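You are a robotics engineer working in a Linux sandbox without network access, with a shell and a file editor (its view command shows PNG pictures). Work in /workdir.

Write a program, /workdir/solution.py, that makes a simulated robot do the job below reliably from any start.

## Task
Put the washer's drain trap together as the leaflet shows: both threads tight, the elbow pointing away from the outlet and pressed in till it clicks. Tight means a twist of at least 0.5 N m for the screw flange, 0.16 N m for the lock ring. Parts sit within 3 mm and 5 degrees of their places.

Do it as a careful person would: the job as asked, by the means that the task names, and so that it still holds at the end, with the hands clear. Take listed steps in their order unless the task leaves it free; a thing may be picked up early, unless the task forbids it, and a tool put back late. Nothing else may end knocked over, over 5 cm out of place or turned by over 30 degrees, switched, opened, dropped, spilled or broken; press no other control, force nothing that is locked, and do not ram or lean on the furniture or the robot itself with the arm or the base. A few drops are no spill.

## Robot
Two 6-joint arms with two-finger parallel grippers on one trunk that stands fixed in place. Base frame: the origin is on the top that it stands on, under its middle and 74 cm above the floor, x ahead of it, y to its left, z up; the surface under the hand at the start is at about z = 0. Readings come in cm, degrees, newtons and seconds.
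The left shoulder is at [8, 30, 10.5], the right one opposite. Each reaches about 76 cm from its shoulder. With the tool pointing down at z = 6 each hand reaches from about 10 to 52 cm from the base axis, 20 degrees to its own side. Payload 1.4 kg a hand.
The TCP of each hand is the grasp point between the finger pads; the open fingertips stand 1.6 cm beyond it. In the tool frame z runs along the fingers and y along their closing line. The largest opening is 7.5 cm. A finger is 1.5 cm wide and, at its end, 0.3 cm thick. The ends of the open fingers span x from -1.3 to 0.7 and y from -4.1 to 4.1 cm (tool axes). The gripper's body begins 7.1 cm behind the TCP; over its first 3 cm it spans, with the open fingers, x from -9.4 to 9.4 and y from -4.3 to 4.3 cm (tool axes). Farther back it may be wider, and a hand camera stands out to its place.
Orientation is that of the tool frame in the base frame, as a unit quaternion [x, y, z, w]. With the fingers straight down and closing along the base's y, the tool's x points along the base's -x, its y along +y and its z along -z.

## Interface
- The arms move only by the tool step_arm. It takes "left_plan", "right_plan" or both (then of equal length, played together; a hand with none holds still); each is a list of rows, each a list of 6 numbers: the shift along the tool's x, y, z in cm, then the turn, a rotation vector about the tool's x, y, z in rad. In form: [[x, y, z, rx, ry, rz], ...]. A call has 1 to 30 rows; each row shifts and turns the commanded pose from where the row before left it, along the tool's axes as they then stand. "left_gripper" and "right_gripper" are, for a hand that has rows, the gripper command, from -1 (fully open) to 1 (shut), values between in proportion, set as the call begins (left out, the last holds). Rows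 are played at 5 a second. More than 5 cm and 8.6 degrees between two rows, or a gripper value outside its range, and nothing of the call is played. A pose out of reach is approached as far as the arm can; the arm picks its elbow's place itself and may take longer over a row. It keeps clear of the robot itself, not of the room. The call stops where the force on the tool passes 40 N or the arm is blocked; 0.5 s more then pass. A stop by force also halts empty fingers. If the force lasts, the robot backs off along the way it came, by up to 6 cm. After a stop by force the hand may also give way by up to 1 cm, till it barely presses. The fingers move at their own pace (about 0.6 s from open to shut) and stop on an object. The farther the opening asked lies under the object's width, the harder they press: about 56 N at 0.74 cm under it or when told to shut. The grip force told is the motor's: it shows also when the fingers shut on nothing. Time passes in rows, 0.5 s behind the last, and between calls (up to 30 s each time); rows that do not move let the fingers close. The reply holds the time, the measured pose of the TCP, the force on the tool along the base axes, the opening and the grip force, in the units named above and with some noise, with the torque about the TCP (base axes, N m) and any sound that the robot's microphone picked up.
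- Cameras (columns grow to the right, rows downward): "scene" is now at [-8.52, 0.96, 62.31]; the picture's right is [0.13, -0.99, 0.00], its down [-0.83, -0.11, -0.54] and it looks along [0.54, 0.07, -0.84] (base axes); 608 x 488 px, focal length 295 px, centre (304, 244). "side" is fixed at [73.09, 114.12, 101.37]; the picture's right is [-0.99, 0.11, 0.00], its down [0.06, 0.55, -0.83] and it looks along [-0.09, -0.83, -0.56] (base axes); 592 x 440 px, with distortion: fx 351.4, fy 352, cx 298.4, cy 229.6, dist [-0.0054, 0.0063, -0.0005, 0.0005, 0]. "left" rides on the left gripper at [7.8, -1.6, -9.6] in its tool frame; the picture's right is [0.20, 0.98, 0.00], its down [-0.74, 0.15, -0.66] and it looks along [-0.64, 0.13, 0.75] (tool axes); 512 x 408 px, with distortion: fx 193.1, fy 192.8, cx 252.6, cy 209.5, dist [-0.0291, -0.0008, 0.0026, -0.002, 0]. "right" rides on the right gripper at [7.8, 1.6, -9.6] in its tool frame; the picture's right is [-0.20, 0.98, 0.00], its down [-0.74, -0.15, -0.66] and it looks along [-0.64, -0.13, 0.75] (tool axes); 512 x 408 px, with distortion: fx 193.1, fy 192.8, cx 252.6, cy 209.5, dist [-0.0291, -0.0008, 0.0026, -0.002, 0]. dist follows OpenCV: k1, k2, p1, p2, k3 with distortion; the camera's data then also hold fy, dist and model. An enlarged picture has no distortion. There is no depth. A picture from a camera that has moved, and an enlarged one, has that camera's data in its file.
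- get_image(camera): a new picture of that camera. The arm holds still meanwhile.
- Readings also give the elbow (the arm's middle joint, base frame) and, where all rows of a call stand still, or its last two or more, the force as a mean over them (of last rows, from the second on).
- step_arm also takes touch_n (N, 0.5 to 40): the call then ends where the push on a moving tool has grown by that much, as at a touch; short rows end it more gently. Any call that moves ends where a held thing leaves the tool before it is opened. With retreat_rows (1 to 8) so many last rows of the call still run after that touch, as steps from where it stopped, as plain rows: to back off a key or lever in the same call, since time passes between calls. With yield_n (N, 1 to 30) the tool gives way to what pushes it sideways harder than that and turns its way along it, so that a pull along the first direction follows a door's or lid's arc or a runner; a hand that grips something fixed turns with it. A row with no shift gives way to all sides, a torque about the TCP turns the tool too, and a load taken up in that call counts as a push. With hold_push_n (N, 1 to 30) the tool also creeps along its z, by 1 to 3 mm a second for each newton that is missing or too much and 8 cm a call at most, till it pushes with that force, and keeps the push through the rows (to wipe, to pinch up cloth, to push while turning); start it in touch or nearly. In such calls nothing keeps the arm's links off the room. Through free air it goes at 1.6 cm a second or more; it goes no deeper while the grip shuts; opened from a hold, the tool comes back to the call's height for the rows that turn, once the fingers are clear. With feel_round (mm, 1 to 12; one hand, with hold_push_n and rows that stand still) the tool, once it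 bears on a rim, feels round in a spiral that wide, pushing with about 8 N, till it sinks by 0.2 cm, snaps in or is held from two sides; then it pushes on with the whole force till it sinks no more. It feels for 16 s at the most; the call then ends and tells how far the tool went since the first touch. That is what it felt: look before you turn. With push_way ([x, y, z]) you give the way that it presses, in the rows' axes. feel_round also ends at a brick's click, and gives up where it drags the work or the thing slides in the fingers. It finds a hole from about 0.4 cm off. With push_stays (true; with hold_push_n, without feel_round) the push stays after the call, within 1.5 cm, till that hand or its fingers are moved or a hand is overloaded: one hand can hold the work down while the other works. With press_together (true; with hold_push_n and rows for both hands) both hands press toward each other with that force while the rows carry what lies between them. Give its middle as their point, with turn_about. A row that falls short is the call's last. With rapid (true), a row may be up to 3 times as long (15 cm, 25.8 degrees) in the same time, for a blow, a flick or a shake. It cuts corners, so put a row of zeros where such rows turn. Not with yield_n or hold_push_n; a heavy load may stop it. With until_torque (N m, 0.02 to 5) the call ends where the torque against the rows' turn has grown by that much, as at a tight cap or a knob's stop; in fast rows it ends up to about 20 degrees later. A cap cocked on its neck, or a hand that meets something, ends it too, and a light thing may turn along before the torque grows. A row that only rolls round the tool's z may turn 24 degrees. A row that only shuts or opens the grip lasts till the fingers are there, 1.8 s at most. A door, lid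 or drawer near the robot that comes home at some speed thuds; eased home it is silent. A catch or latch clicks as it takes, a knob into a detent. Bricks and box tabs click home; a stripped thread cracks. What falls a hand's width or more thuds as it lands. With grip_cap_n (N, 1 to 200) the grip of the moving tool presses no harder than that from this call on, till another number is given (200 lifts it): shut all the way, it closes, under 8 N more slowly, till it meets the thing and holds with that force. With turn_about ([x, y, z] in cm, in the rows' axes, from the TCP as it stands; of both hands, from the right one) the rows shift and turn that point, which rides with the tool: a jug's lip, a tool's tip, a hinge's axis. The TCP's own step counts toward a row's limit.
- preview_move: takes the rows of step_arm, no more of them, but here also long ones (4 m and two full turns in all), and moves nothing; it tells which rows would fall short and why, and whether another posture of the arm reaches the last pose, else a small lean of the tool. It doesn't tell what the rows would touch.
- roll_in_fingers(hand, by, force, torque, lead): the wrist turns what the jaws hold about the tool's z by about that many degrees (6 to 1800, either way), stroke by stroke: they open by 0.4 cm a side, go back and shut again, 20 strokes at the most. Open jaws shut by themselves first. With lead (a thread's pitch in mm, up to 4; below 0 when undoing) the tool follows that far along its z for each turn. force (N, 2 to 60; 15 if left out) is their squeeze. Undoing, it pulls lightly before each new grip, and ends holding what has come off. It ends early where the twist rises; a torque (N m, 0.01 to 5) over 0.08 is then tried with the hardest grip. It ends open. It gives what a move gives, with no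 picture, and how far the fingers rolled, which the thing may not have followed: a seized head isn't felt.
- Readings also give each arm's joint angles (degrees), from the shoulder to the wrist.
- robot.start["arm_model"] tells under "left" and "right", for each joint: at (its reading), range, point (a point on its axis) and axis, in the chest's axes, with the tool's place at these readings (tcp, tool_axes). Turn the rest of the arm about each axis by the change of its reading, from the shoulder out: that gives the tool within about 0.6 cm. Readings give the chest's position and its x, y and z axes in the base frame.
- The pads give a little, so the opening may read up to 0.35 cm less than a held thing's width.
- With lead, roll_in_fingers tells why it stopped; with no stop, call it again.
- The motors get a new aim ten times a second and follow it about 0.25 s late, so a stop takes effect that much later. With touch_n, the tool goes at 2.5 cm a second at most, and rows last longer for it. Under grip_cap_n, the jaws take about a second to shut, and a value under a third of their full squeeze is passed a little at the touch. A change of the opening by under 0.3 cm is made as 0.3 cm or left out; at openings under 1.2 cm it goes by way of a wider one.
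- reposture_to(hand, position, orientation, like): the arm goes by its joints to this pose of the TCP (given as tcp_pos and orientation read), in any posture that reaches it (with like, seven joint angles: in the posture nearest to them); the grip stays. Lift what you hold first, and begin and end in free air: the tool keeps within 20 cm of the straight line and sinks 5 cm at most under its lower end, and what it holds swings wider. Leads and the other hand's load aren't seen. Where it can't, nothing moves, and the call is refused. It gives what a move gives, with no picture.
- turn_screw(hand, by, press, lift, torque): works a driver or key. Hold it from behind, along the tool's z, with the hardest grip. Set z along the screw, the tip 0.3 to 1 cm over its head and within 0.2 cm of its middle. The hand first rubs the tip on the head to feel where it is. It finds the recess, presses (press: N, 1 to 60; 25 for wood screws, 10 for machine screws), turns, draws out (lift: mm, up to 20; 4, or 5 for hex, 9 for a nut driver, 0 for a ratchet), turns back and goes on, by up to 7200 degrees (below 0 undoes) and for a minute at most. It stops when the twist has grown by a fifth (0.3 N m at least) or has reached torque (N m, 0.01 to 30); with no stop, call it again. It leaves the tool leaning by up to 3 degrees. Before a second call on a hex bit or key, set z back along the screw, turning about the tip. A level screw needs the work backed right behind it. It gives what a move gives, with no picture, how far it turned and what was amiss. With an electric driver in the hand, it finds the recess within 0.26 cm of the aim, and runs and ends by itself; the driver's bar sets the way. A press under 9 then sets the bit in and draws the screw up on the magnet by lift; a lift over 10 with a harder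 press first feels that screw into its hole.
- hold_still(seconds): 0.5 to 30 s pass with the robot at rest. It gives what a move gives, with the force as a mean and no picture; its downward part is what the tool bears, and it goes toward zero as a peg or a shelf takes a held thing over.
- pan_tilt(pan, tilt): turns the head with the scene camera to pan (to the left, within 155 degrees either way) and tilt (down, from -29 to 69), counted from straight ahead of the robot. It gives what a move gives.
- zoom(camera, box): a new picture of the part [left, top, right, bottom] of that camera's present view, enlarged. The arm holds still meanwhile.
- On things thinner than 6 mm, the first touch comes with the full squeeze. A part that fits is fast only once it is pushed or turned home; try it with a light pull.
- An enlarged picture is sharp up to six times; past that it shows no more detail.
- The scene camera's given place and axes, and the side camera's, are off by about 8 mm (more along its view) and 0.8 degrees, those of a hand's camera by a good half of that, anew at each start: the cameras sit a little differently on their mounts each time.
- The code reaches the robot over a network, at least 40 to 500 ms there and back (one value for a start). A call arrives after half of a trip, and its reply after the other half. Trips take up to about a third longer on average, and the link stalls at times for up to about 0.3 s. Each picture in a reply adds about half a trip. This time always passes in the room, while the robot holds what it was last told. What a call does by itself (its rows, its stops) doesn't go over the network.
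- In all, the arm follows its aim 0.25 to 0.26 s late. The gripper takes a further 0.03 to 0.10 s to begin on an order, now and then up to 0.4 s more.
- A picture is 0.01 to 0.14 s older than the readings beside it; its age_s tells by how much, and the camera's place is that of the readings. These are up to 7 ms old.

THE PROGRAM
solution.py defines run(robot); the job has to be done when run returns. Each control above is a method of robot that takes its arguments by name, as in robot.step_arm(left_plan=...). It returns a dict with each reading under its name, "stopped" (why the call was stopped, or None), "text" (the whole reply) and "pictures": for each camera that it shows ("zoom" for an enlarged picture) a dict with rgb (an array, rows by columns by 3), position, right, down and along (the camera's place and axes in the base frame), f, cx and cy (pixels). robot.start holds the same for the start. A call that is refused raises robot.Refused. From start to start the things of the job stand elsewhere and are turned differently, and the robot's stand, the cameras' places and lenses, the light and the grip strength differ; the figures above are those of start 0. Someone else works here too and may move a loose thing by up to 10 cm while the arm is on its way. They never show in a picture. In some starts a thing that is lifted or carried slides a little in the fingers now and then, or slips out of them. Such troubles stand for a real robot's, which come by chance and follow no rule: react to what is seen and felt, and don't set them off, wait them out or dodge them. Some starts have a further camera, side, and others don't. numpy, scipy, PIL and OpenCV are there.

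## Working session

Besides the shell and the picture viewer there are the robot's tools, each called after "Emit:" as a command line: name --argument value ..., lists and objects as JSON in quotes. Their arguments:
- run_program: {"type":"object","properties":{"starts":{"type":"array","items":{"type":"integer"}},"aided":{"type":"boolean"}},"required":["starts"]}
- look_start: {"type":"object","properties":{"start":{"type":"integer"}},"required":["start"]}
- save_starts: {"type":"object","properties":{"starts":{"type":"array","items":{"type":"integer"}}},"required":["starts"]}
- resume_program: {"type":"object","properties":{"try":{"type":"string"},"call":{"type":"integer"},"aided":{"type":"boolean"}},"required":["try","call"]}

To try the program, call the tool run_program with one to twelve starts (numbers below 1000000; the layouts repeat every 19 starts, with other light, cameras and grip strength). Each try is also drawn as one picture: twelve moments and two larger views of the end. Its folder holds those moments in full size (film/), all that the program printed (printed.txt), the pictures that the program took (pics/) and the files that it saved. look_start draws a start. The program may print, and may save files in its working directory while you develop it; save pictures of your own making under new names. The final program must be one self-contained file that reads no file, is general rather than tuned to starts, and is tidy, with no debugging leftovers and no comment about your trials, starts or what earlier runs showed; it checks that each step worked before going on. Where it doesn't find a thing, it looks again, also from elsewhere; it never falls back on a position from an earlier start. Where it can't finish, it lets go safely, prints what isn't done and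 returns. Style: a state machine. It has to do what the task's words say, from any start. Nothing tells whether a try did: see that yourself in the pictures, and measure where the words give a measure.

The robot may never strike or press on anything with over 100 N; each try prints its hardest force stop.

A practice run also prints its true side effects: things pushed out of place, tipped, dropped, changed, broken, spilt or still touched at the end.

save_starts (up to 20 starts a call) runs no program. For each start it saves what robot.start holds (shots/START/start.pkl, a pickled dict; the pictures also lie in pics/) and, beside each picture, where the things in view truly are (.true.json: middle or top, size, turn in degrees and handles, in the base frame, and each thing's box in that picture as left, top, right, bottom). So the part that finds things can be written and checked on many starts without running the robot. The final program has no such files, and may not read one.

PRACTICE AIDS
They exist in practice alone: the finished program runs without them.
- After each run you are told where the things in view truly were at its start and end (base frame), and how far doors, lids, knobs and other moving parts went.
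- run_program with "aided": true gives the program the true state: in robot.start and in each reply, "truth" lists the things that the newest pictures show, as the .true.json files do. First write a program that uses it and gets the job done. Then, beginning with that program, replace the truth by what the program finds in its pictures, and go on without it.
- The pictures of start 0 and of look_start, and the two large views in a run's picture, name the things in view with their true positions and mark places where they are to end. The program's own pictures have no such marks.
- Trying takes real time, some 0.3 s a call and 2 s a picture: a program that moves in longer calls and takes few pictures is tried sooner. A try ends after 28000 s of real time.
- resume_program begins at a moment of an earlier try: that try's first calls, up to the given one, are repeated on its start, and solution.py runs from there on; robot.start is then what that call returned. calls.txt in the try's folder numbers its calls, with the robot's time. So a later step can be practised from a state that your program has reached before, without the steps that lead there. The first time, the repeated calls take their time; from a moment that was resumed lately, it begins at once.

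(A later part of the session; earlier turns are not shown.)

```bash
cd /workdir; cat lib/a_geom.py lib/b_solids.py
```

```text
import re
from bisect import insort
from contextlib import suppress
from dataclasses import dataclass, replace
from itertools import compress, product
from operator import itemgetter

import cv2
import numpy as np
from numpy.lib.stride_tricks import sliding_window_view
from scipy.optimize import least_squares
from scipy.spatial import ConvexHull
from scipy.spatial.transform import Rotation

# Lengths are in cm, angles in rad, poses are 4 x 4 matrices.
DEG = np.pi / 180
X, Y, Z = np.eye(3)


# ---------------------------------------------------------------------------------------------------------- geometry

def norm(v):
    return np.linalg.norm(v, axis=-1)


def unit(v):
    v = np.asarray(v, float)
    return v / np.maximum(norm(v), 1e-12)[..., None]


def rot(vector):
    return Rotation.from_rotvec(vector).as_matrix()


def turn(axis, angle):
    """Rotation(s) about axis 0, 1 or 2."""
    angle = np.asarray(angle, float)
    i, j = (axis + 1) % 3, (axis + 2) % 3
    R = np.zeros(angle.shape + (3, 3))
    R[..., axis, axis] = 1
    R[..., i, i] = R[..., j, j] = np.cos(angle)
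    R[..., j, i] = np.sin(angle)
    R[..., i, j] = -np.sin(angle)
    return R


def pose(R=np.eye(3), p=(0, 0, 0)):
    T = np.zeros(np.broadcast_shapes(R.shape[:-2], np.shape(p)[:-1]) + (4, 4))
    T[..., :3, :3], T[..., :3, 3], T[..., 3, 3] = R, p, 1
    return T


def shift(x=0., y=0., z=0.):
    return pose(p=np.stack(np.broadcast_arrays(x, y, z), -1))


def spin(angle):
    return pose(turn(2, angle))


def inv(T):
    return np.linalg.inv(T)


def apply(T, points):
    """Points moved by a pose; a stack of poses gives a stack of results."""
    moved = np.asarray(points) @ np.swapaxes(T[..., :3, :3], -1, -2)
    return moved + (T[..., None, :3, 3] if np.ndim(points) > 1 else T[..., :3, 3])


def nudge(T, twist, pivot):
    """The pose shifted by twist[:3] and turned by twist[3:] about a point of the outer frame."""
    R = rot(twist[3:])
    return pose(R, pivot + twist[:3] - R @ pivot) @ T


def twist_to(A, B, pivot):
    """The twist that nudges pose A to pose B."""
    M = B @ inv(A)
    return np.concatenate([apply(M, pivot) - pivot, Rotation.from_matrix(M[..., :3, :3]).as_rotvec()], -1)


def from_twist(twist):
    return pose(rot(twist[3:]), twist[:3])


def between(A, B, count, pivot):
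    """Poses from just after A to B; the pivot, a point that rides along, goes straight."""
    about = apply(A, pivot)
    twist = twist_to(A, B, about)
    return np.array([nudge(A, twist * (k + 1) / count, about) for k in range(count)])


def spread(shifts, turns, axes=np.eye(3)):
    """Covariance of a twist from its deviations along and about the given axes."""
    R = np.kron(np.eye(2), axes)
    return R @ np.diag(np.r_[np.ones(3) * shifts, np.ones(3) * turns] ** 2) @ R.T


def tilt_of(T):
    return np.arccos(np.clip(T[2, 2], -1, 1))


def heading_of(v):
    return np.arctan2(v[..., 1], v[..., 0])


def wrap(angle):
    return (angle + np.pi) % (2 * np.pi) - np.pi


def levelled(T):
    """The rotation of a pose, tipped the shortest way until its z is upright."""
    return rot(unit(np.cross(T[:3, 2], Z)) * tilt_of(T)) @ T[:3, :3]


def midpoints(count):
    return (np.arange(count) + .5) / count
from a_geom import *


# ------------------------------------------------------------------------------------------------------------ solids
# Each solid gives edges(eye): points, tangents, normals and weights of the lines that show in a picture;
# hits(eye, points): the share of the way to each point at which a ray meets it; gap(points): signed distances;
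# and skin: points on its surface.

class Lathe:
    """A turned body. Profile rows are (r, z, mark); a corner with a negative mark shows only as a contour."""

    def __init__(self, profile):
        profile = np.array(profile, float)
        self.a, self.b, self.mark = profile[:, :2], np.roll(profile[:, :2], -1, 0), profile[:, 2]
        self.normal = unit(self.b - self.a)[:, ::-1] * [1, -1]
        self.length = norm(self.b - self.a)
        section = [a + t * (b - a) for a, b, n in zip(self.a, self.b, self.length)
                   for t in np.arange(0, 1, 1 / np.ceil(n / 1.2))]
        self.skin = self.revolve(np.array(section), 20)

    @staticmethod
    def revolve(section, count):
        return (turn(2, midpoints(count) * 2 * np.pi)[:, :, ::2] @ section.T).transpose(2, 0, 1).reshape(-1, 3)

    def circles(self, eye):
        count, marked = 56, self.mark != 0
        after, before = self.normal[marked], np.roll(self.normal, 1, 0)[marked]
        points = self.revolve(self.a[marked], count)
        faces = [((eye - points) * self.revolve(n, count)).sum(1) > 0 for n in (after, before)]
        mark = np.repeat(self.mark[marked], count)
        weights = np.where(faces[0] != faces[1], np.abs(mark), np.maximum(mark, 0) * faces[0])
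        return (points, unit(np.cross(Z, points)), self.revolve(unit(after + before), count),
                weights * 2 * np.pi * norm(points[:, :2]) / count)

    def flanks(self, eye, side):
        count, outer = 7, self.normal[:, 0] > .3
        at = (self.a[outer, None] + midpoints(count)[:, None] * (self.b - self.a)[outer, None]).reshape(-1, 2)
        n = np.repeat(self.normal[outer], count, 0)
        cos = (at[:, 0] - n[:, 1] * (eye[2] - at[:, 1]) / n[:, 0]) / max(norm(eye[:2]), 1e-6)
        out = turn(2, heading_of(eye) + side * np.arccos(np.clip(cos, -1, 1)))[:, :, 0]
        return (at[:, :1] * out + at[:, 1:] * Z, n[:, :1] * Z - n[:, 1:] * out, n[:, :1] * out + n[:, 1:] * Z,
                np.repeat(self.length[outer] / count, count) * (np.abs(cos) < 1))

    def edges(self, eye):
        return join([self.circles(eye), self.flanks(eye, 1), self.flanks(eye, -1)])

    def hits(self, eye, points):
        ray = points - eye
        (r0, z0), (dr, dz) = self.a.T, (self.b - self.a).T
        dz = np.where(np.abs(dz) < 1e-3, 1e-3, dz)
        radius, growth = r0 + dr / dz * (eye[2] - z0), ray[:, 2:] * dr / dz
        a = (ray[:, :2] ** 2).sum(1)[:, None] - growth ** 2 + 1e-12
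        b = (ray[:, :2] @ eye[:2])[:, None] - radius * growth
        square = b * b - a * (eye[:2] @ eye[:2] - radius ** 2)
        t = (-b + np.array([-1, 1])[:, None, None] * np.sqrt(np.abs(square))) / a
        along = (eye[2] + t * ray[:, 2:] - z0) / dz
        return np.where((square > 0) & (along >= 0) & (along <= 1) & (t > 0), t, np.inf).min((0, 2))

    def gap(self, points):
        p, side = np.c_[norm(points[:, :2]), points[:, 2]][:, None] - self.a, self.b - self.a
        t = np.clip((p * side).sum(2) / self.length ** 2, 0, 1)
        crossed = ((p[..., 1] > 0) != (p[..., 1] > side[:, 1])) & ((p * self.normal).sum(2) * side[:, 1] < 0)
        return norm(p - t[..., None] * side).min(1) * np.where(crossed.sum(1) % 2, -1, 1)


class Hull:
    """A convex body; lines are pairs of corners whose edge shows."""

    def __init__(self, corners, lines=(), mark=1.):
        self.skin = np.array(corners, float)
        self.planes = np.unique(ConvexHull(self.skin).equations.round(6), axis=0)
        points, tangents, weights = [np.zeros((0, 3))], [np.zeros((0, 3))], [[]]
        for a, b in (self.skin[list(line)] for line in lines):
            count = int(np.clip(norm(b - a) * 2, 10, 40))
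            points.append(a + midpoints(count)[:, None] * (b - a))
            tangents.append(np.tile(unit(b - a), (count, 1)))
            weights.append(np.full(count, mark * norm(b - a) / count))
        points = np.concatenate(points)
        normals = unit((self.heights(points) > -.02) @ self.planes[:, :3])
        self.lines = points, np.concatenate(tangents), normals, np.concatenate(weights)

    def heights(self, points):
        return points @ self.planes[:, :3].T + self.planes[:, 3]

    def edges(self, eye):
        return self.lines

    def hits(self, eye, points):
        rate = (points - eye) @ self.planes[:, :3].T + 1e-12
        t = -self.heights(eye) / rate
        near, far = np.where(rate < 0, t, -np.inf).max(1), np.where(rate > 0, t, np.inf).min(1)
        return np.where((near < far) & (near > 0), near, np.inf)

    def gap(self, points):
        return self.heights(points).max(1)


def block(xs, ys, zs, mark=0.):
    """A box whose top edges show."""
    corners = [(x, y, z) for z in zs for y in ys for x in xs]
    return Hull(corners, [(4, 5), (5, 7), (7, 6), (6, 4)] if mark else (), mark)


class Bend:
    """A quarter turn of round tube about a centre, from direction u to direction v."""

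    def __init__(self, centre, u, v, radius, tube):
        angle = midpoints(12)[:, None] * np.pi / 2
        self.out, self.tangent = np.cos(angle) * u + np.sin(angle) * v, np.cos(angle) * v - np.sin(angle) * u
        self.spine, self.radius, self.tube = centre + radius * self.out, radius, tube
        across = np.cross(u, v)
        self.skin = np.concatenate([self.spine + tube * (np.cos(a) * self.out + np.sin(a) * across)
                                    for a in np.arange(-2, 3) * np.pi / 4])

    def edges(self, eye):
        sight = eye - self.spine
        sight -= self.tangent * (sight * self.tangent).sum(1)[:, None]
        cos, sight = np.minimum(self.tube / norm(sight), 1)[:, None], unit(sight)
        lines = []
        for side in (1, -1):
            n = cos * sight + side * np.sqrt(1 - cos ** 2) * np.cross(self.tangent, sight)
            length = np.maximum(self.radius + self.tube * (n * self.out).sum(1), 0) * np.pi / 2 / len(n)
            lines.append((self.spine + self.tube * n, self.tangent, n, length))
        return join(lines)

    def hits(self, eye, points):
        centres, ray = self.spine - eye, points - eye
        a, b = (ray * ray).sum(1)[:, None], ray @ centres.T
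        square = b * b - a * ((centres ** 2).sum(1) - self.tube ** 2)
        return np.where((square > 0) & (b > 0), (b - np.sqrt(np.abs(square))) / a, np.inf).min(1)

    def gap(self, points):
        return norm(points[:, None] - self.spine).min(1) - self.tube


class Placed:
    """A solid or a shape at a pose."""

    def __init__(self, shape, place):
        self.shape, self.place, self.back, self.skin = shape, place, inv(place), apply(place, shape.skin)

    def edges(self, eye):
        points, tangents, normals, weights = self.shape.edges(apply(self.back, eye))
        R = self.place[:3, :3]
        return apply(self.place, points), tangents @ R.T, normals @ R.T, weights

    def hits(self, eye, points):
        return self.shape.hits(apply(self.back, eye), apply(self.back, points))

    def gap(self, points):
        return self.shape.gap(apply(self.back, points))


def join(pieces):
    return [np.concatenate(column) for column in zip(*pieces)]


def bounding_ball(points):
    centre = (points.min(0) + points.max(0)) / 2
    return centre, norm(points - centre).max() * 1.02


class Shape:
    """Solids that move as one. The tint names its colour; of a plain shape only the contour shows."""

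    def __init__(self, *solids, tint=None, plain=False):
        self.solids, self.tint, self.plain = solids, tint, plain
        self.balls = [bounding_ball(solid.skin) for solid in solids]
        self.skin = np.concatenate([solid.skin for solid in solids])
        self.centre, self.radius = bounding_ball(self.skin)

    def edges(self, eye):
        return join([solid.edges(eye) for solid in self.solids])

    def hits(self, eye, points):
        rays, first = unit(points - eye), np.full(len(points), np.inf)
        for solid, (centre, radius) in zip(self.solids, self.balls):
            near = (rays @ (centre - eye)) ** 2 > norm(centre - eye) ** 2 - radius ** 2
            if near.any():
                first[near] = np.minimum(first[near], solid.hits(eye, points[near]))
        return first

    def gap(self, points, within=7.):
        """Distances to the shape; those above `within` are only lower bounds."""
        least = np.full(len(points), np.inf)
        for solid, (centre, radius) in zip(self.solids, self.balls):
            gap = norm(points - centre) - radius
            near = gap < np.minimum(least, within)
            if near.any():
                gap[near] = solid.gap(points[near])
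            least = np.minimum(least, gap)
        return least
```

```bash
cd /workdir; cat lib/c_vision.py; cat build.py harness.py dev_solution.py; python build.py tmp/final.py
```

```text
from b_solids import *


# ------------------------------------------------------------------------------------------------------------ vision

def above(value, width):
    return .5 + .5 * np.tanh(value / width)


# How well a pixel suits each colour, from log(red / green), log(blue / green) and its brightness among the rest.
TINTS = {
    'blue': lambda r, b, light: above(b - r - .55, .25),
    'green': lambda r, b, light: above(-r - b - .4, .2) * above(-r - .1, .15) * above(-b - .05, .15),
    'orange': lambda r, b, light: above(r - .36, .12) * above(-b - .68, .22),
    'grey': lambda r, b, light: above(b - r + .22, .14) * above(.55 - b + r, .2) * above(r + b + .3, .15)
    * above(light - .35, .15),
    'white': lambda r, b, light: above(b - r + .28, .13) * above(.4 - b + r, .2) * above(r + b + .3, .15)
    * above(light - .7, .3),
    'cream': lambda r, b, light: above(b - r + .42, .13) * above(.05 - b + r, .13) * above(r + .15, .1)
    * above(light - .8, .3),
    'black': lambda r, b, light: above(.55 - light, .2) * above(b - r + .55, .25),
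}


def camera_pose(picture):
    axes = np.array([picture['right'], picture['down'], picture['along']]).T
    return pose(Rotation.from_matrix(axes).as_matrix(), picture['position'])


class View:
    """An undistorted picture, the pose it was taken from, how sure that pose is and what stood in the way."""

    def __init__(self, picture, camera, slack, blockers, cast):
        self.image = cv2.GaussianBlur(np.asarray(picture['rgb'], np.float32), (0, 0), .9)
        self.f, self.middle = picture['f'], np.array([picture['cx'], picture['cy']]) - .5
        self.size = np.array(self.image.shape[1::-1])
        self.camera, self.slack, self.blockers, self.cast = camera, slack, blockers, cast
        self.tints, self.maps = {}, {}

    def project(self, points):
        local = apply(inv(self.camera), points)
        return local[..., :2] / np.maximum(local[..., 2:], 1e-3) * self.f + self.middle

    def depth(self, points):
        return (points - self.camera[:3, 3]) @ self.camera[:3, 2]

    def shows(self, points, but=None):
        """Which points lie in the picture with nothing in front of them, the shape `but` aside."""
        pixels = self.project(points)
        seen = ((pixels > 3) & (pixels < self.size - 4)).all(1) & (self.depth(points) > 2)
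        for shape, T in self.blockers:
            if shape is not but and seen.any():
                back = inv(T)
                seen[seen] = shape.hits(apply(back, self.camera[:3, 3]), apply(back, points[seen])) > 1
        return seen

    def chroma(self):
        log = np.log(self.image + 12)
        return log[..., ::2] - log[..., 1:2]

    def likeness(self, tint):
        if tint not in self.tints:
            red, blue = np.moveaxis(self.chroma() - self.cast, 2, 0)
            light = self.image.mean(2) + 8
            self.tints[tint] = TINTS[tint](red, blue, light / np.percentile(light, 60)).astype(np.float32)
        return self.tints[tint]

    def edge_maps(self, scale):
        """Agreement of a shrunk picture with an edge in each of twelve directions."""
        if scale not in self.maps:
            small = cv2.resize(self.image, None, fx=scale, fy=scale, interpolation=cv2.INTER_AREA)
            gx, gy = cv2.Sobel(small, -1, 1, 0, scale=1 / 8), cv2.Sobel(small, -1, 0, 1, scale=1 / 8)
            xx, yy, xy = [g.mean(2) * 125 / (small.mean(2) + 25) for g in (gx * gx, gy * gy, gx * gy)]
            angle = np.arange(12)[:, None, None] * np.pi / 6
            maps = ((xx - yy) * np.cos(angle) + 2 * xy * np.sin(angle)) / (xx + yy + 36)
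            self.maps[scale] = np.maximum(maps, .3 * maps).astype(np.float32)
        return self.maps[scale]


def sample(image, pixels):
    pixels = np.clip(pixels, -1e4, 1e4).astype(np.float32)
    return cv2.remap(image, pixels[..., 0], pixels[..., 1], cv2.INTER_LINEAR, borderMode=cv2.BORDER_REPLICATE)


class Outline:
    """The edges of a shape that a view should show. On the contour the pixel normals point outward."""

    def __init__(self, view, shape, T):
        eye = apply(inv(T), view.camera[:3, 3])
        points, tangents, normals, weights = shape.edges(eye)
        lifted = points + .03 * normals
        keep = weights > 0
        keep[keep] = shape.hits(eye, lifted[keep]) > 1
        in_all = weights[keep].sum()
        keep[keep] = view.shows(apply(T, lifted[keep]), but=shape)
        self.share = weights[keep].sum() / max(in_all, 1e-9)
        points, tangents, weights = points[keep], tangents[keep], weights[keep]
        pixels = view.project(apply(T, points))
        along = (view.project(apply(T, points + .01 * tangents)) - pixels) * 100
        normals, side = unit(along)[:, ::-1] * [1, -1], np.zeros(len(points))
        if shape.tint or shape.plain:
            aside = .06 * normals @ view.camera[:3, :2].T @ T[:3, :3]
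            side = 1. * np.isfinite(shape.hits(eye, points - aside)) - np.isfinite(shape.hits(eye, points + aside))
        used = (side != 0) | (not shape.plain)
        self.index = np.flatnonzero(keep)[used]
        self.points, self.pixels, self.contour = points[used], pixels[used], side[used] != 0
        self.normals = (normals * np.where(side < 0, -1, 1)[:, None])[used]
        self.lengths = (weights * norm(along))[used]
        self.weights = np.minimum(self.lengths, 8) / 8

    def peaks(self, view, tint, reach):
        """Offsets along the normals, and strengths, of the four clearest edges near each point."""
        steps = np.arange(-reach - 3, reach + 4.)
        across = self.pixels[:, None] + steps[:, None] * self.normals[:, None]
        along = self.normals[:, None, ::-1] * [-1.5, 1.5]
        colour = sum(sample(view.image, across + k * along) for k in (-1, 0, 1))[:, 1:-1] / 3
        slope = np.sqrt(((colour[:, 2:] - colour[:, :-2]) ** 2).mean(2) * 31 / (colour[:, 1:-1].mean(2) + 25))
        a, b, c = slope[:, :-2], slope[:, 1:-1], slope[:, 2:]
        offsets = steps[3:-3] + np.clip(.5 * (a - c) / np.minimum(a - 2 * b + c, -1e-6), -1, 1)
        strengths = np.where((b > a) & (b >= c), b * b / (b * b + 20), 0)
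        if tint:
            like = sample(view.likeness(tint), across)
            inner, outer = like[:, :-6], like[:, 6:]
            strengths *= np.where(self.contour[:, None], (.4 + .6 * inner) * (1 - .35 * outer),
                                  .4 + .6 * np.maximum(inner, outer))
        best = np.argsort(-strengths, 1)[:, :4]
        return np.take_along_axis(offsets, best, 1), np.take_along_axis(strengths, best, 1)

    def pull(self, view, T, peaks, width, pivot):
        """Normal equations for a twist of the shape onto the edges within about `width` pixels, and the match."""
        points = apply(T, self.points)
        pixels = view.project(points)
        misses = peaks[0] - ((pixels - self.pixels) * self.normals).sum(1)[:, None]
        trust = peaks[1] * np.exp(-.5 * (misses / width) ** 2)
        miss, trust = misses[np.arange(len(trust)), trust.argmax(1)], trust.max(1) * self.weights
        slope = np.c_[self.normals * view.f, -(self.normals * (pixels - view.middle)).sum(1)]
        slope = slope @ view.camera[:3, :3].T / view.depth(points)[:, None]
        J = np.c_[slope, np.cross(points - pivot, slope)]
        weighted = J.T * trust / (2 * width) ** 2
        return weighted @ J, weighted @ miss, trust.sum()


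def slide(view, shape, T, reach, grain):
    """The best match of a shape moved across the view by up to `reach`, in steps of about `grain`: score, pose."""
    outline = Outline(view, shape, T)
    if len(outline.points) < 12:
        return -1., T
    per_cm = view.f / view.depth(apply(T, shape.centre))
    scale = 1 / max(1, round(per_cm * grain))
    span = max(1, int(reach * per_cm * scale))
    layers, pixels = view.edge_maps(scale), outline.pixels
    layer = (heading_of(outline.normals) / np.pi * 12).round().astype(int) % 12
    weights = outline.lengths / outline.lengths.sum()
    if shape.tint and outline.contour.any():
        like = cv2.resize(view.likeness(shape.tint), layers.shape[:0:-1], interpolation=cv2.INTER_AREA)
        rim, out = pixels[outline.contour], outline.normals[outline.contour] * 1.5 / scale
        share = .4 * weights[outline.contour] / weights[outline.contour].sum()
        layers, pixels = np.concatenate([layers, like[None]]), np.concatenate([pixels, rim - out, rim + out])
        layer, weights = np.r_[layer, np.full(2 * len(rim), 12)], np.r_[weights, share, -share]
    u, v = np.clip((pixels + .5) * scale, 0, np.array(layers.shape[:0:-1]) - 1).astype(int).T
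    windows = sliding_window_view(np.pad(layers, ((0, 0), (span, span), (span, span))), (2 * span + 1,) * 2, (1, 2))
    scores = np.tensordot(weights.astype(np.float32), windows[layer, v, u], 1)
    step = (np.array(np.unravel_index(scores.argmax(), scores.shape))[::-1] - span) / scale / per_cm
    return float(scores.max()), pose(p=view.camera[:3, :2] @ step) @ T


@dataclass
class Fit:
    pose: np.ndarray
    score: float            # how well the edges match, 0 to 1, in the views that show the shape
    share: float            # how much of the outline the best view shows
    evidence: float         # the length of matched edges, less a toll on all that should show
    information: np.ndarray


def fit(views, shapes, guess, doubt, starts=None, coarse=.15, pivot=None):
    """Fits one pose to the edges in all views. The guess has covariance `doubt`; each view may differ by its slack."""
    shapes = shapes if isinstance(shapes, list) else [shapes] * len(views)
    pivot = shapes[0].centre if pivot is None else pivot
    poses = [guess] + (list(starts) if starts else [guess] * len(views))
    for stage in (1., .6, .35, 0.):
        widths = [max(1.2, 3 * stage, max(stage * coarse, .025) * view.f / max(view.depth(apply(guess, pivot)), 5))
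                  for view in views]
        outlines = [Outline(*each) for each in zip(views, shapes, poses[1:])]
        usable = [k for k, outline in enumerate(outlines) if len(outline.points) >= 12]
        if not usable:
            return Fit(guess, 0., 0., -np.inf, np.zeros((6, 6)))
        peaks = {k: outlines[k].peaks(views[k], shapes[k].tint, int(2.5 * widths[k] + 1)) for k in usable}
        for _ in range(4):
            about = apply(poses[0], pivot)
            A, b = np.zeros((len(poses), 6, len(poses), 6)), np.zeros((len(poses), 6))
            A[0, :, 0] = inv(doubt)
            b[0] = inv(doubt) @ twist_to(poses[0], guess, about)
            information, matched = np.zeros((6, 6)), 0.
            for k, view in enumerate(views, 1):
                tie = inv(view.slack)
                A[0, :, 0] += tie
                A[k, :, k], A[0, :, k], A[k, :, 0] = tie, -tie, -tie
                b[k] = tie @ twist_to(poses[k], poses[0], about)
                b[0] -= b[k]
                if k - 1 in usable:
                    H, g, trust = outlines[k - 1].pull(view, poses[k], peaks[k - 1], widths[k - 1], about)
                    A[k, :, k] += H
                    b[k] += g
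                    information, matched = information + H, matched + trust
            steps = np.linalg.solve(A.reshape(b.size, -1), b.ravel()).reshape(-1, 6)
            poses = [nudge(T, step, about) for T, step in zip(poses, steps)]
    due = sum(outlines[k].weights.sum() for k in usable)
    return Fit(poses[0], matched / due, max(outline.share for outline in outlines), matched - .25 * due, information)


def locate(views, shape, guesses, doubt, reach, grain=.12, broods=0, pivot=None):
    """Slides guesses over the views, tries random variations of the best ones, then fits those that match most."""
    def tried(guess, starts, reach):
        scores, starts = zip(*[slide(view, shape, T, reach, grain) for view, T in zip(views, starts)])
        return sum(scores), guess, starts

    pivot = shape.centre if pivot is None else pivot
    random = np.random.default_rng(0)
    best = sorted((tried(guess, [guess] * len(views), reach) for guess in guesses), key=lambda each: -each[0])[:4]
    for size in np.geomspace(1, .3, broods):
        for _, guess, starts in (best * 20)[:20]:
            twist = size * random.multivariate_normal(np.zeros(6), doubt)
            starts = [nudge(T, twist, apply(T, pivot)) for T in starts]
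            best.append(tried(guess, starts, min(reach, .5 + norm(twist[:3]) + 5 * norm(twist[3:]))))
        best = sorted(best, key=lambda each: -each[0])[:4]
    fits = [fit(views, shape, guess, doubt, starts, 1.3 * grain, pivot) for _, guess, starts in best[:3]]
    return max(fits, key=lambda found: found.evidence)
"concatenates lib/ into one file"
import glob,re,sys
HEAD='''"""Puts a washer's drain trap together with two soft arms.

The hands' cameras find the pot, calibrate the arms against it and find the parts by fitting edge models. A state
machine then takes each part in the leaflet's order, lines it up by sight, builds it in and checks how it sits.
"""
'''
parts=[re.sub(r'^from [a-h]_\w+ import \*\n+','',open(f).read()).strip('\n') for f in sorted(glob.glob('/workdir/lib/[a-h]_*.py'))]
text=HEAD+'\n\n\n'.join(parts)+'\n'
open(sys.argv[1] if len(sys.argv)>1 else '/workdir/tmp/final.py','w').write(text)
print(text.count('\n'),'lines; too long:',[i+1 for i,l in enumerate(text.split('\n')) if len(l)>120])
"dev harness: logs, checkpoints"
import os; os.environ['OMP_NUM_THREADS']='1'
import sys,pickle,time,json,traceback,re; sys.path[:0]=['/workdir/lib','/workdir']
import h_job,g_hands,f_scene,e_arm,c_vision
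from h_job import *
import rec,dev
np.set_printoptions(suppress=True,linewidth=200,precision=2)
OUT=[None]; CTX={}
def say(*a): print(*a,file=OUT[0] or sys.stdout,flush=True)
def ps(T): return '(%.2f %.2f %.2f t%.1f@%.0f y%.0f)'%(*T[:3,3],tilt_of(T)/DEG,heading_of(T[:3,2])/DEG,heading_of(levelled(T)[:,0])/DEG)
def calls(): 
    r=CTX.get('robot'); return CTX.get('base',0)+r.i if r else 0
def truth(part):
    r=CTX.get('robot'); t=getattr(r,'__dict__',{}).get('truth',{})
    if rec.TRUE[part.name] not in t or 'trap board' not in t: return ''
    B=np.array(t['trap board']['centre'])*[1,1,0]+[2,0,0]; x=t[rec.TRUE[part.name]]
    return 'TRUE %s t%s y%s'%(np.array(x['centre'])-B,x['tilt'],x['yaw'])
_send=Arm.send
def send(self,commands,opening=None,**o):
    r=_send(self,commands,opening,**o); R=self.reply; s=self.side
    CTX.setdefault('data',[]).append((s,self.q.copy(),self.pull.copy(),np.r_[R[s+'_wrist_force'],R[s+'_torque']],len(commands),self.chain))
    extra=[l for l in R['text'].split('\n') if not re.match(r'(t:|left_|right_|chest|head|left joints|right joints|truth|stops so far)',l)]
    if CTX.get('verbose',1): say('  #%d %s n%d %s%s tool%s w%.2f g%.0f F%s M%s %s'%(calls(),s[0],len(commands),'' if opening is None else 'open%.1f '%opening,o or '',ps(self.tool),self.width,R[s+'_grasp_force'],np.array(R[s+'_wrist_force']),np.array(R[s+'_torque']),' | '.join(extra)[:400]))
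    return r
Arm.send=send
_locate=c_vision.locate
def locate(views,shape,guesses,*a,**k):
    t=time.process_time(); f=_locate(views,shape,guesses,*a,**k); nm=getattr(shape,'name','station')
    say('  #%d fit %s v%d s%.2f e%.0f sh%.2f %s c%s from%s %s'%(calls(),nm,len(views),f.score,f.evidence,f.share,ps(f.pose),apply(f.pose,shape.centre) if nm!='station' else '',ps(guesses[0]),truth(shape) if nm!='station' else ''))
    if CTX.get('draw',1) and (nm!='station' or CTX.get('draw')==2):
        os.makedirs('dbg',exist_ok=True); CTX['n']=CTX.get('n',0)+1
        for j,v in enumerate(views): cv2.imwrite('dbg/%04d_%03d_%s_%d.jpg'%(calls(),CTX['n'],nm.replace(' ',''),j),dev.draw(v,[(shape,f.pose)]))
    return f
for m in (f_scene,g_hands,h_job): m.locate=locate
def _print(*a):
    say('PRINT',*a); __builtins__['print'](*a) if isinstance(__builtins__,dict) else __builtins__.print(*a)
    if sys.exc_info()[0]: say('   at',' < '.join('%s:%d'%(f.name,f.lineno) for f in traceback.extract_tb(sys.exc_info()[2])[:0:-1]))
h_job.print=_print
def begin(robot,ck=None):
    OUT[0]=open('out.txt','w'); robot=rec.Rec(robot); CTX.update(robot=robot,base=0)
    if ck is None: J=Job(robot); return J,J.start
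    keep=robot.start; robot.start=pickle.load(open('/workdir/shots/0/start.pkl','rb')); J=Job(robot); robot.start=keep
    x=rec.load(ck,robot); CTX['base'],K=x[:2]
    for a,b in zip(K.arms,J.arms): a.__dict__={**b.__dict__,**a.__dict__}
    if 'ready' not in K.__dict__: J.ready=True
    J.__dict__.update({k:v for k,v in K.__dict__.items() if v is not None})
    if len(x)==2: return J,J.pick
    robot.truth.update(x[3])
    if J.grasp is not None: J.grasp.grip=min((g for p in PARTS for g in p.grips),key=lambda g:abs(g.width-J.grasp.grip.width)+norm(g.centre-J.grasp.grip.centre)+abs(g.aside-J.grasp.grip.aside))
    return J,getattr(J,x[2])
def mark(J,state):
    r=CTX['robot']; name=J.part.name.replace(' ','') if len(J.built)<8 else 'end'
    say('== #%d %s %s cpu%.0f wall%.0f t%.0f'%(calls(),name,state.__name__,time.process_time(),time.time()-T0,max(a.reply['t'] for a in J.arms)))
    rec.dump((calls(),J,state.__name__,r.truth),'ck_%04d_%s_%s.pkl'%(calls(),name,state.__name__),r)
T0=time.time()
def drive(J,state,until=lambda J,s:False):
    try:
        while state:
            mark(J,state)
            if until(J,state) or time.time()-T0>4200: break
            state=J.step(state)
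    except Exception: say(traceback.format_exc()); print('CRASH')
    return state
def report(J):
    r=CTX['robot']; t=r.truth
    if 'trap board' not in t: return
    B=np.array(t['trap board']['centre'])*[1,1,0]+[2,0,0]
    say('REPORT','; '.join(p.name+(' --' if p not in J.poses else ' %.2f t%d/%d'%(norm(apply(J.poses[p],p.centre)+B-t[rec.TRUE[p.name]]['centre']),tilt_of(J.poses[p])/DEG,t[rec.TRUE[p.name]]['tilt'])) for p in PARTS),'cpu%.0f'%time.process_time())
def end(): CTX['robot'].save(); pickle.dump(CTX.get('data'),open('data.pkl','wb'))
_wf=Arm.would_follow
def wf(self,way):
    r=_wf(self,way); say('  #%d preview %s q%s %s'%(calls(),self.side,(way[-1]/DEG).round(),r)); return r
Arm.would_follow=wf
def number():
    return int(re.search(r'start(\d+)',os.getcwd())[1])
import sys; sys.path.insert(0,'/workdir')
from harness import *
def run(robot):
    J,s=begin(robot)
    drive(J,s)
    report(J)
    end()
2123 lines; too long: [615, 1064, 1218, 1242]
```

```bash
cd /workdir; sed -n '615p;1064p;1218p;1242p' tmp/final.py; cat tmp/gr.py tmp/ed.py; ls runs/040_start47 | head -60; grep -n "PRINT\|^==" runs/040_start47/out.txt | head -60
```

```text
            ways = np.arange(0, 2 * np.pi, 1.05 if self is ELBOW else np.pi if np.sin(rest) > .1 else 9) if lean else [0]
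        edges = max(sum(max(slide(view, shape, T, 1.5, .25)[0], 0) for view in compress(views, shown[:, k])) for T in poses)
                if not any((shape.hits(apply(inv(T), eyes[k]), apply(inv(T), probes)) < .93).any() for shape, T in others):
        found = max((fit(views, hands, np.eye(4), spread(.5, .8 * DEG), each, .1, np.zeros(3)) for _, each in starts[:3]),
import sys,glob,time; sys.path[:0]=['/workdir/lib','/workdir']
import pickle,rec
from h_job import *
from itertools import islice
np.set_printoptions(suppress=True,linewidth=200,precision=1)
class Rb:
    start=pickle.load(open('/workdir/shots/1/start.pkl','rb')); Refused=KeyError
def load(ck):
    K=rec.load(ck,Rb)[1]; J=Job(Rb)
    for a,b in zip(K.arms,J.arms): a.__dict__={**b.__dict__,**a.__dict__}; a.chain=b.chain
    J.__dict__.update({k:v for k,v in K.__dict__.items() if v is not None}); return J
def body(J,arm,q,w):
    c,r=arm.balls(q,w); g=[(sh.gap(apply(inv(T),c[:-12]),50)-r[:-12]).min() for sh,T in J.things()[:3]]
    for a in J.arms:
        oc,orr=a.balls(q if a is arm else np.array([20 * np.sign(a.chain.base[1]), -35, 82, 88, 0, 0]) * DEG)
        g.append((norm(c[:-12,None]-oc[-5:])-r[:-12,None]-orr[-5:]).min())
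    return np.array(g)
def show(J,part,n=4):
    T=J.poses[part]; t=time.process_time()
    print(part.name,'at',apply(inv(J.arms[0].stand),apply(T,part.centre)),'tilt %.0f'%(tilt_of(T)/DEG))
    for g in islice(J.grasps(part,T),n):
        tool=T@g.tool; q=g.arm.joints_for(tool)
        print('   ',g.arm.side,'grip',part.grips.index(g.grip),'lean %.0f'%(180-tilt_of(tool)/DEG),'room %.2f'%J.room_for(g,part,T),'direct' if J.yaw_for(g,part,inv(g.tool)) is not None else 'DETOUR',q/DEG,'m%.0f'%(g.arm.chain.margin(q)/DEG),body(J,g.arm,q,g.opening),'cpu%.1f'%(time.process_time()-t))
if __name__=='__main__':
  for s,name in ((22,'basket'),(28,'basket'),(31,'lockring'),(32,'elbow'),(34,'lockring'),(27,'flange'),(33,'basket')):
    J=load(sorted(glob.glob('runs/037_start%d/ck_*_%s_pick.pkl'%(s,name)))[0]); print('==',s); show(J,J.part)
def sub(f,a,b,n=1):
    f='/workdir/lib/'+{'a':'a_geom','b':'b_solids','c':'c_vision','d':'d_things','e':'e_arm','f':'f_scene','g':'g_hands','h':'h_job'}[f]+'.py'
    t=open(f).read(); assert t.count(a)>=1,(f,a); assert n!=1 or t.count(a)==1,(f,a,t.count(a)); open(f,'w').write(t.replace(a,b))
def cut(f,a,b,new):
    f='/workdir/lib/'+{'a':'a_geom','b':'b_solids','c':'c_vision','d':'d_things','e':'e_arm','f':'f_scene','g':'g_hands','h':'h_job'}[f]+'.py'
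    t=open(f).read(); assert t.count(a)==1,(a,t.count(a)); i=t.index(a); j=t.index(b,i+1); open(f,'w').write(t[:i]+new+t[j:])
calls.txt
ck_0000_cup_start.pkl
ck_0010_cup_get_bearings.pkl
ck_0043_cup_take_stock.pkl
ck_0074_cup_pick.pkl
ck_0089_cup_carry.pkl
ck_0091_cup_recover.pkl
ck_0095_cup_find_again.pkl
ck_0099_cup_pick.pkl
ck_0099_cup_recover.pkl
ck_0102_cup_find_again.pkl
ck_0106_cup_pick.pkl
ck_0106_cup_recover.pkl
ck_0109_cup_find_again.pkl
ck_0113_cup_pick.pkl
ck_0130_cup_recover.pkl
ck_0133_cup_find_again.pkl
ck_0138_cup_pick.pkl
ck_0155_cup_recover.pkl
ck_0158_cup_find_again.pkl
ck_0163_cup_pick.pkl
ck_0180_cup_recover.pkl
ck_0183_cup_find_again.pkl
ck_0188_cup_pick.pkl
ck_0206_cup_recover.pkl
ck_0209_cup_find_again.pkl
ck_0214_cup_pick.pkl
ck_0234_cup_recover.pkl
ck_0237_cup_find_again.pkl
ck_0242_cup_pick.pkl
ck_0259_cup_recover.pkl
ck_0262_cup_find_again.pkl
ck_0267_cup_pick.pkl
ck_0285_cup_recover.pkl
ck_0288_cup_find_again.pkl
ck_0293_cup_pick.pkl
ck_0311_cup_recover.pkl
ck_0314_cup_find_again.pkl
ck_0319_cup_pick.pkl
ck_0339_cup_recover.pkl
ck_0342_cup_find_again.pkl
ck_0347_cup_pick.pkl
ck_0364_cup_recover.pkl
ck_0367_cup_find_again.pkl
ck_0372_cup_pick.pkl
ck_0389_cup_recover.pkl
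ck_0392_cup_find_again.pkl
ck_0397_cup_pick.pkl
ck_0414_cup_recover.pkl
ck_0417_cup_find_again.pkl
ck_0422_cup_pick.pkl
ck_0439_cup_recover.pkl
ck_0442_cup_find_again.pkl
ck_0447_cup_pick.pkl
ck_0465_cup_give_up.pkl
ck_0468_cup_finish.pkl
data.pkl
dbg
film
film.png
1:== #0 cup start cpu1 wall0 t0
8:== #10 cup get_bearings cpu1 wall11 t10
41:== #43 cup take_stock cpu12 wall100 t74
80:== #74 cup pick cpu31 wall220 t138
96:== #89 cup carry cpu32 wall248 t157
98:PRINT Setback: the right hand lost what it held.
100:== #91 cup recover cpu32 wall255 t161
104:== #95 cup find_again cpu32 wall259 t166
110:== #99 cup pick cpu33 wall272 t171
111:PRINT Setback: no way to take the cup.
113:== #99 cup recover cpu34 wall273 t171
117:== #102 cup find_again cpu34 wall278 t177
123:== #106 cup pick cpu36 wall291 t181
124:PRINT Setback: no way to take the cup.
126:== #106 cup recover cpu36 wall292 t181
130:== #109 cup find_again cpu36 wall297 t187
136:== #113 cup pick cpu38 wall308 t194
154:PRINT Setback: the fingers did not get round the cup.
156:== #130 cup recover cpu38 wall341 t213
160:== #133 cup find_again cpu38 wall349 t216
167:== #138 cup pick cpu40 wall360 t222
185:PRINT Setback: the fingers did not get round the cup.
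187:== #155 cup recover cpu41 wall393 t240
191:== #158 cup find_again cpu41 wall399 t244
198:== #163 cup pick cpu42 wall408 t249
216:PRINT Setback: the fingers did not get round the cup.
218:== #180 cup recover cpu43 wall441 t267
222:== #183 cup find_again cpu43 wall448 t271
229:== #188 cup pick cpu45 wall461 t278
248:PRINT Setback: the fingers did not get round the cup.
250:== #206 cup recover cpu46 wall493 t298
254:== #209 cup find_again cpu46 wall501 t302
261:== #214 cup pick cpu47 wall509 t307
282:PRINT Setback: the fingers did not get round the cup.
284:== #234 cup recover cpu48 wall541 t328
288:== #237 cup find_again cpu48 wall549 t332
295:== #242 cup pick cpu50 wall557 t336
313:PRINT Setback: the fingers did not get round the cup.
315:== #259 cup recover cpu50 wall587 t354
319:== #262 cup find_again cpu50 wall595 t357
326:== #267 cup pick cpu52 wall604 t364
345:PRINT Setback: the fingers did not get round the cup.
347:== #285 cup recover cpu53 wall636 t384
351:== #288 cup find_again cpu53 wall643 t388
358:== #293 cup pick cpu54 wall651 t394
377:PRINT Setback: the fingers did not get round the cup.
379:== #311 cup recover cpu55 wall680 t412
383:== #314 cup find_again cpu55 wall687 t416
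390:== #319 cup pick cpu57 wall697 t423
411:PRINT Setback: the fingers did not get round the cup.
413:== #339 cup recover cpu58 wall731 t446
417:== #342 cup find_again cpu58 wall738 t449
424:== #347 cup pick cpu59 wall747 t456
442:PRINT Setback: the fingers did not get round the cup.
444:== #364 cup recover cpu60 wall777 t475
448:== #367 cup find_again cpu60 wall784 t478
455:== #372 cup pick cpu61 wall793 t484
473:PRINT Setback: the fingers did not get round the cup.
475:== #389 cup recover cpu62 wall821 t502
479:== #392 cup find_again cpu62 wall827 t505
```

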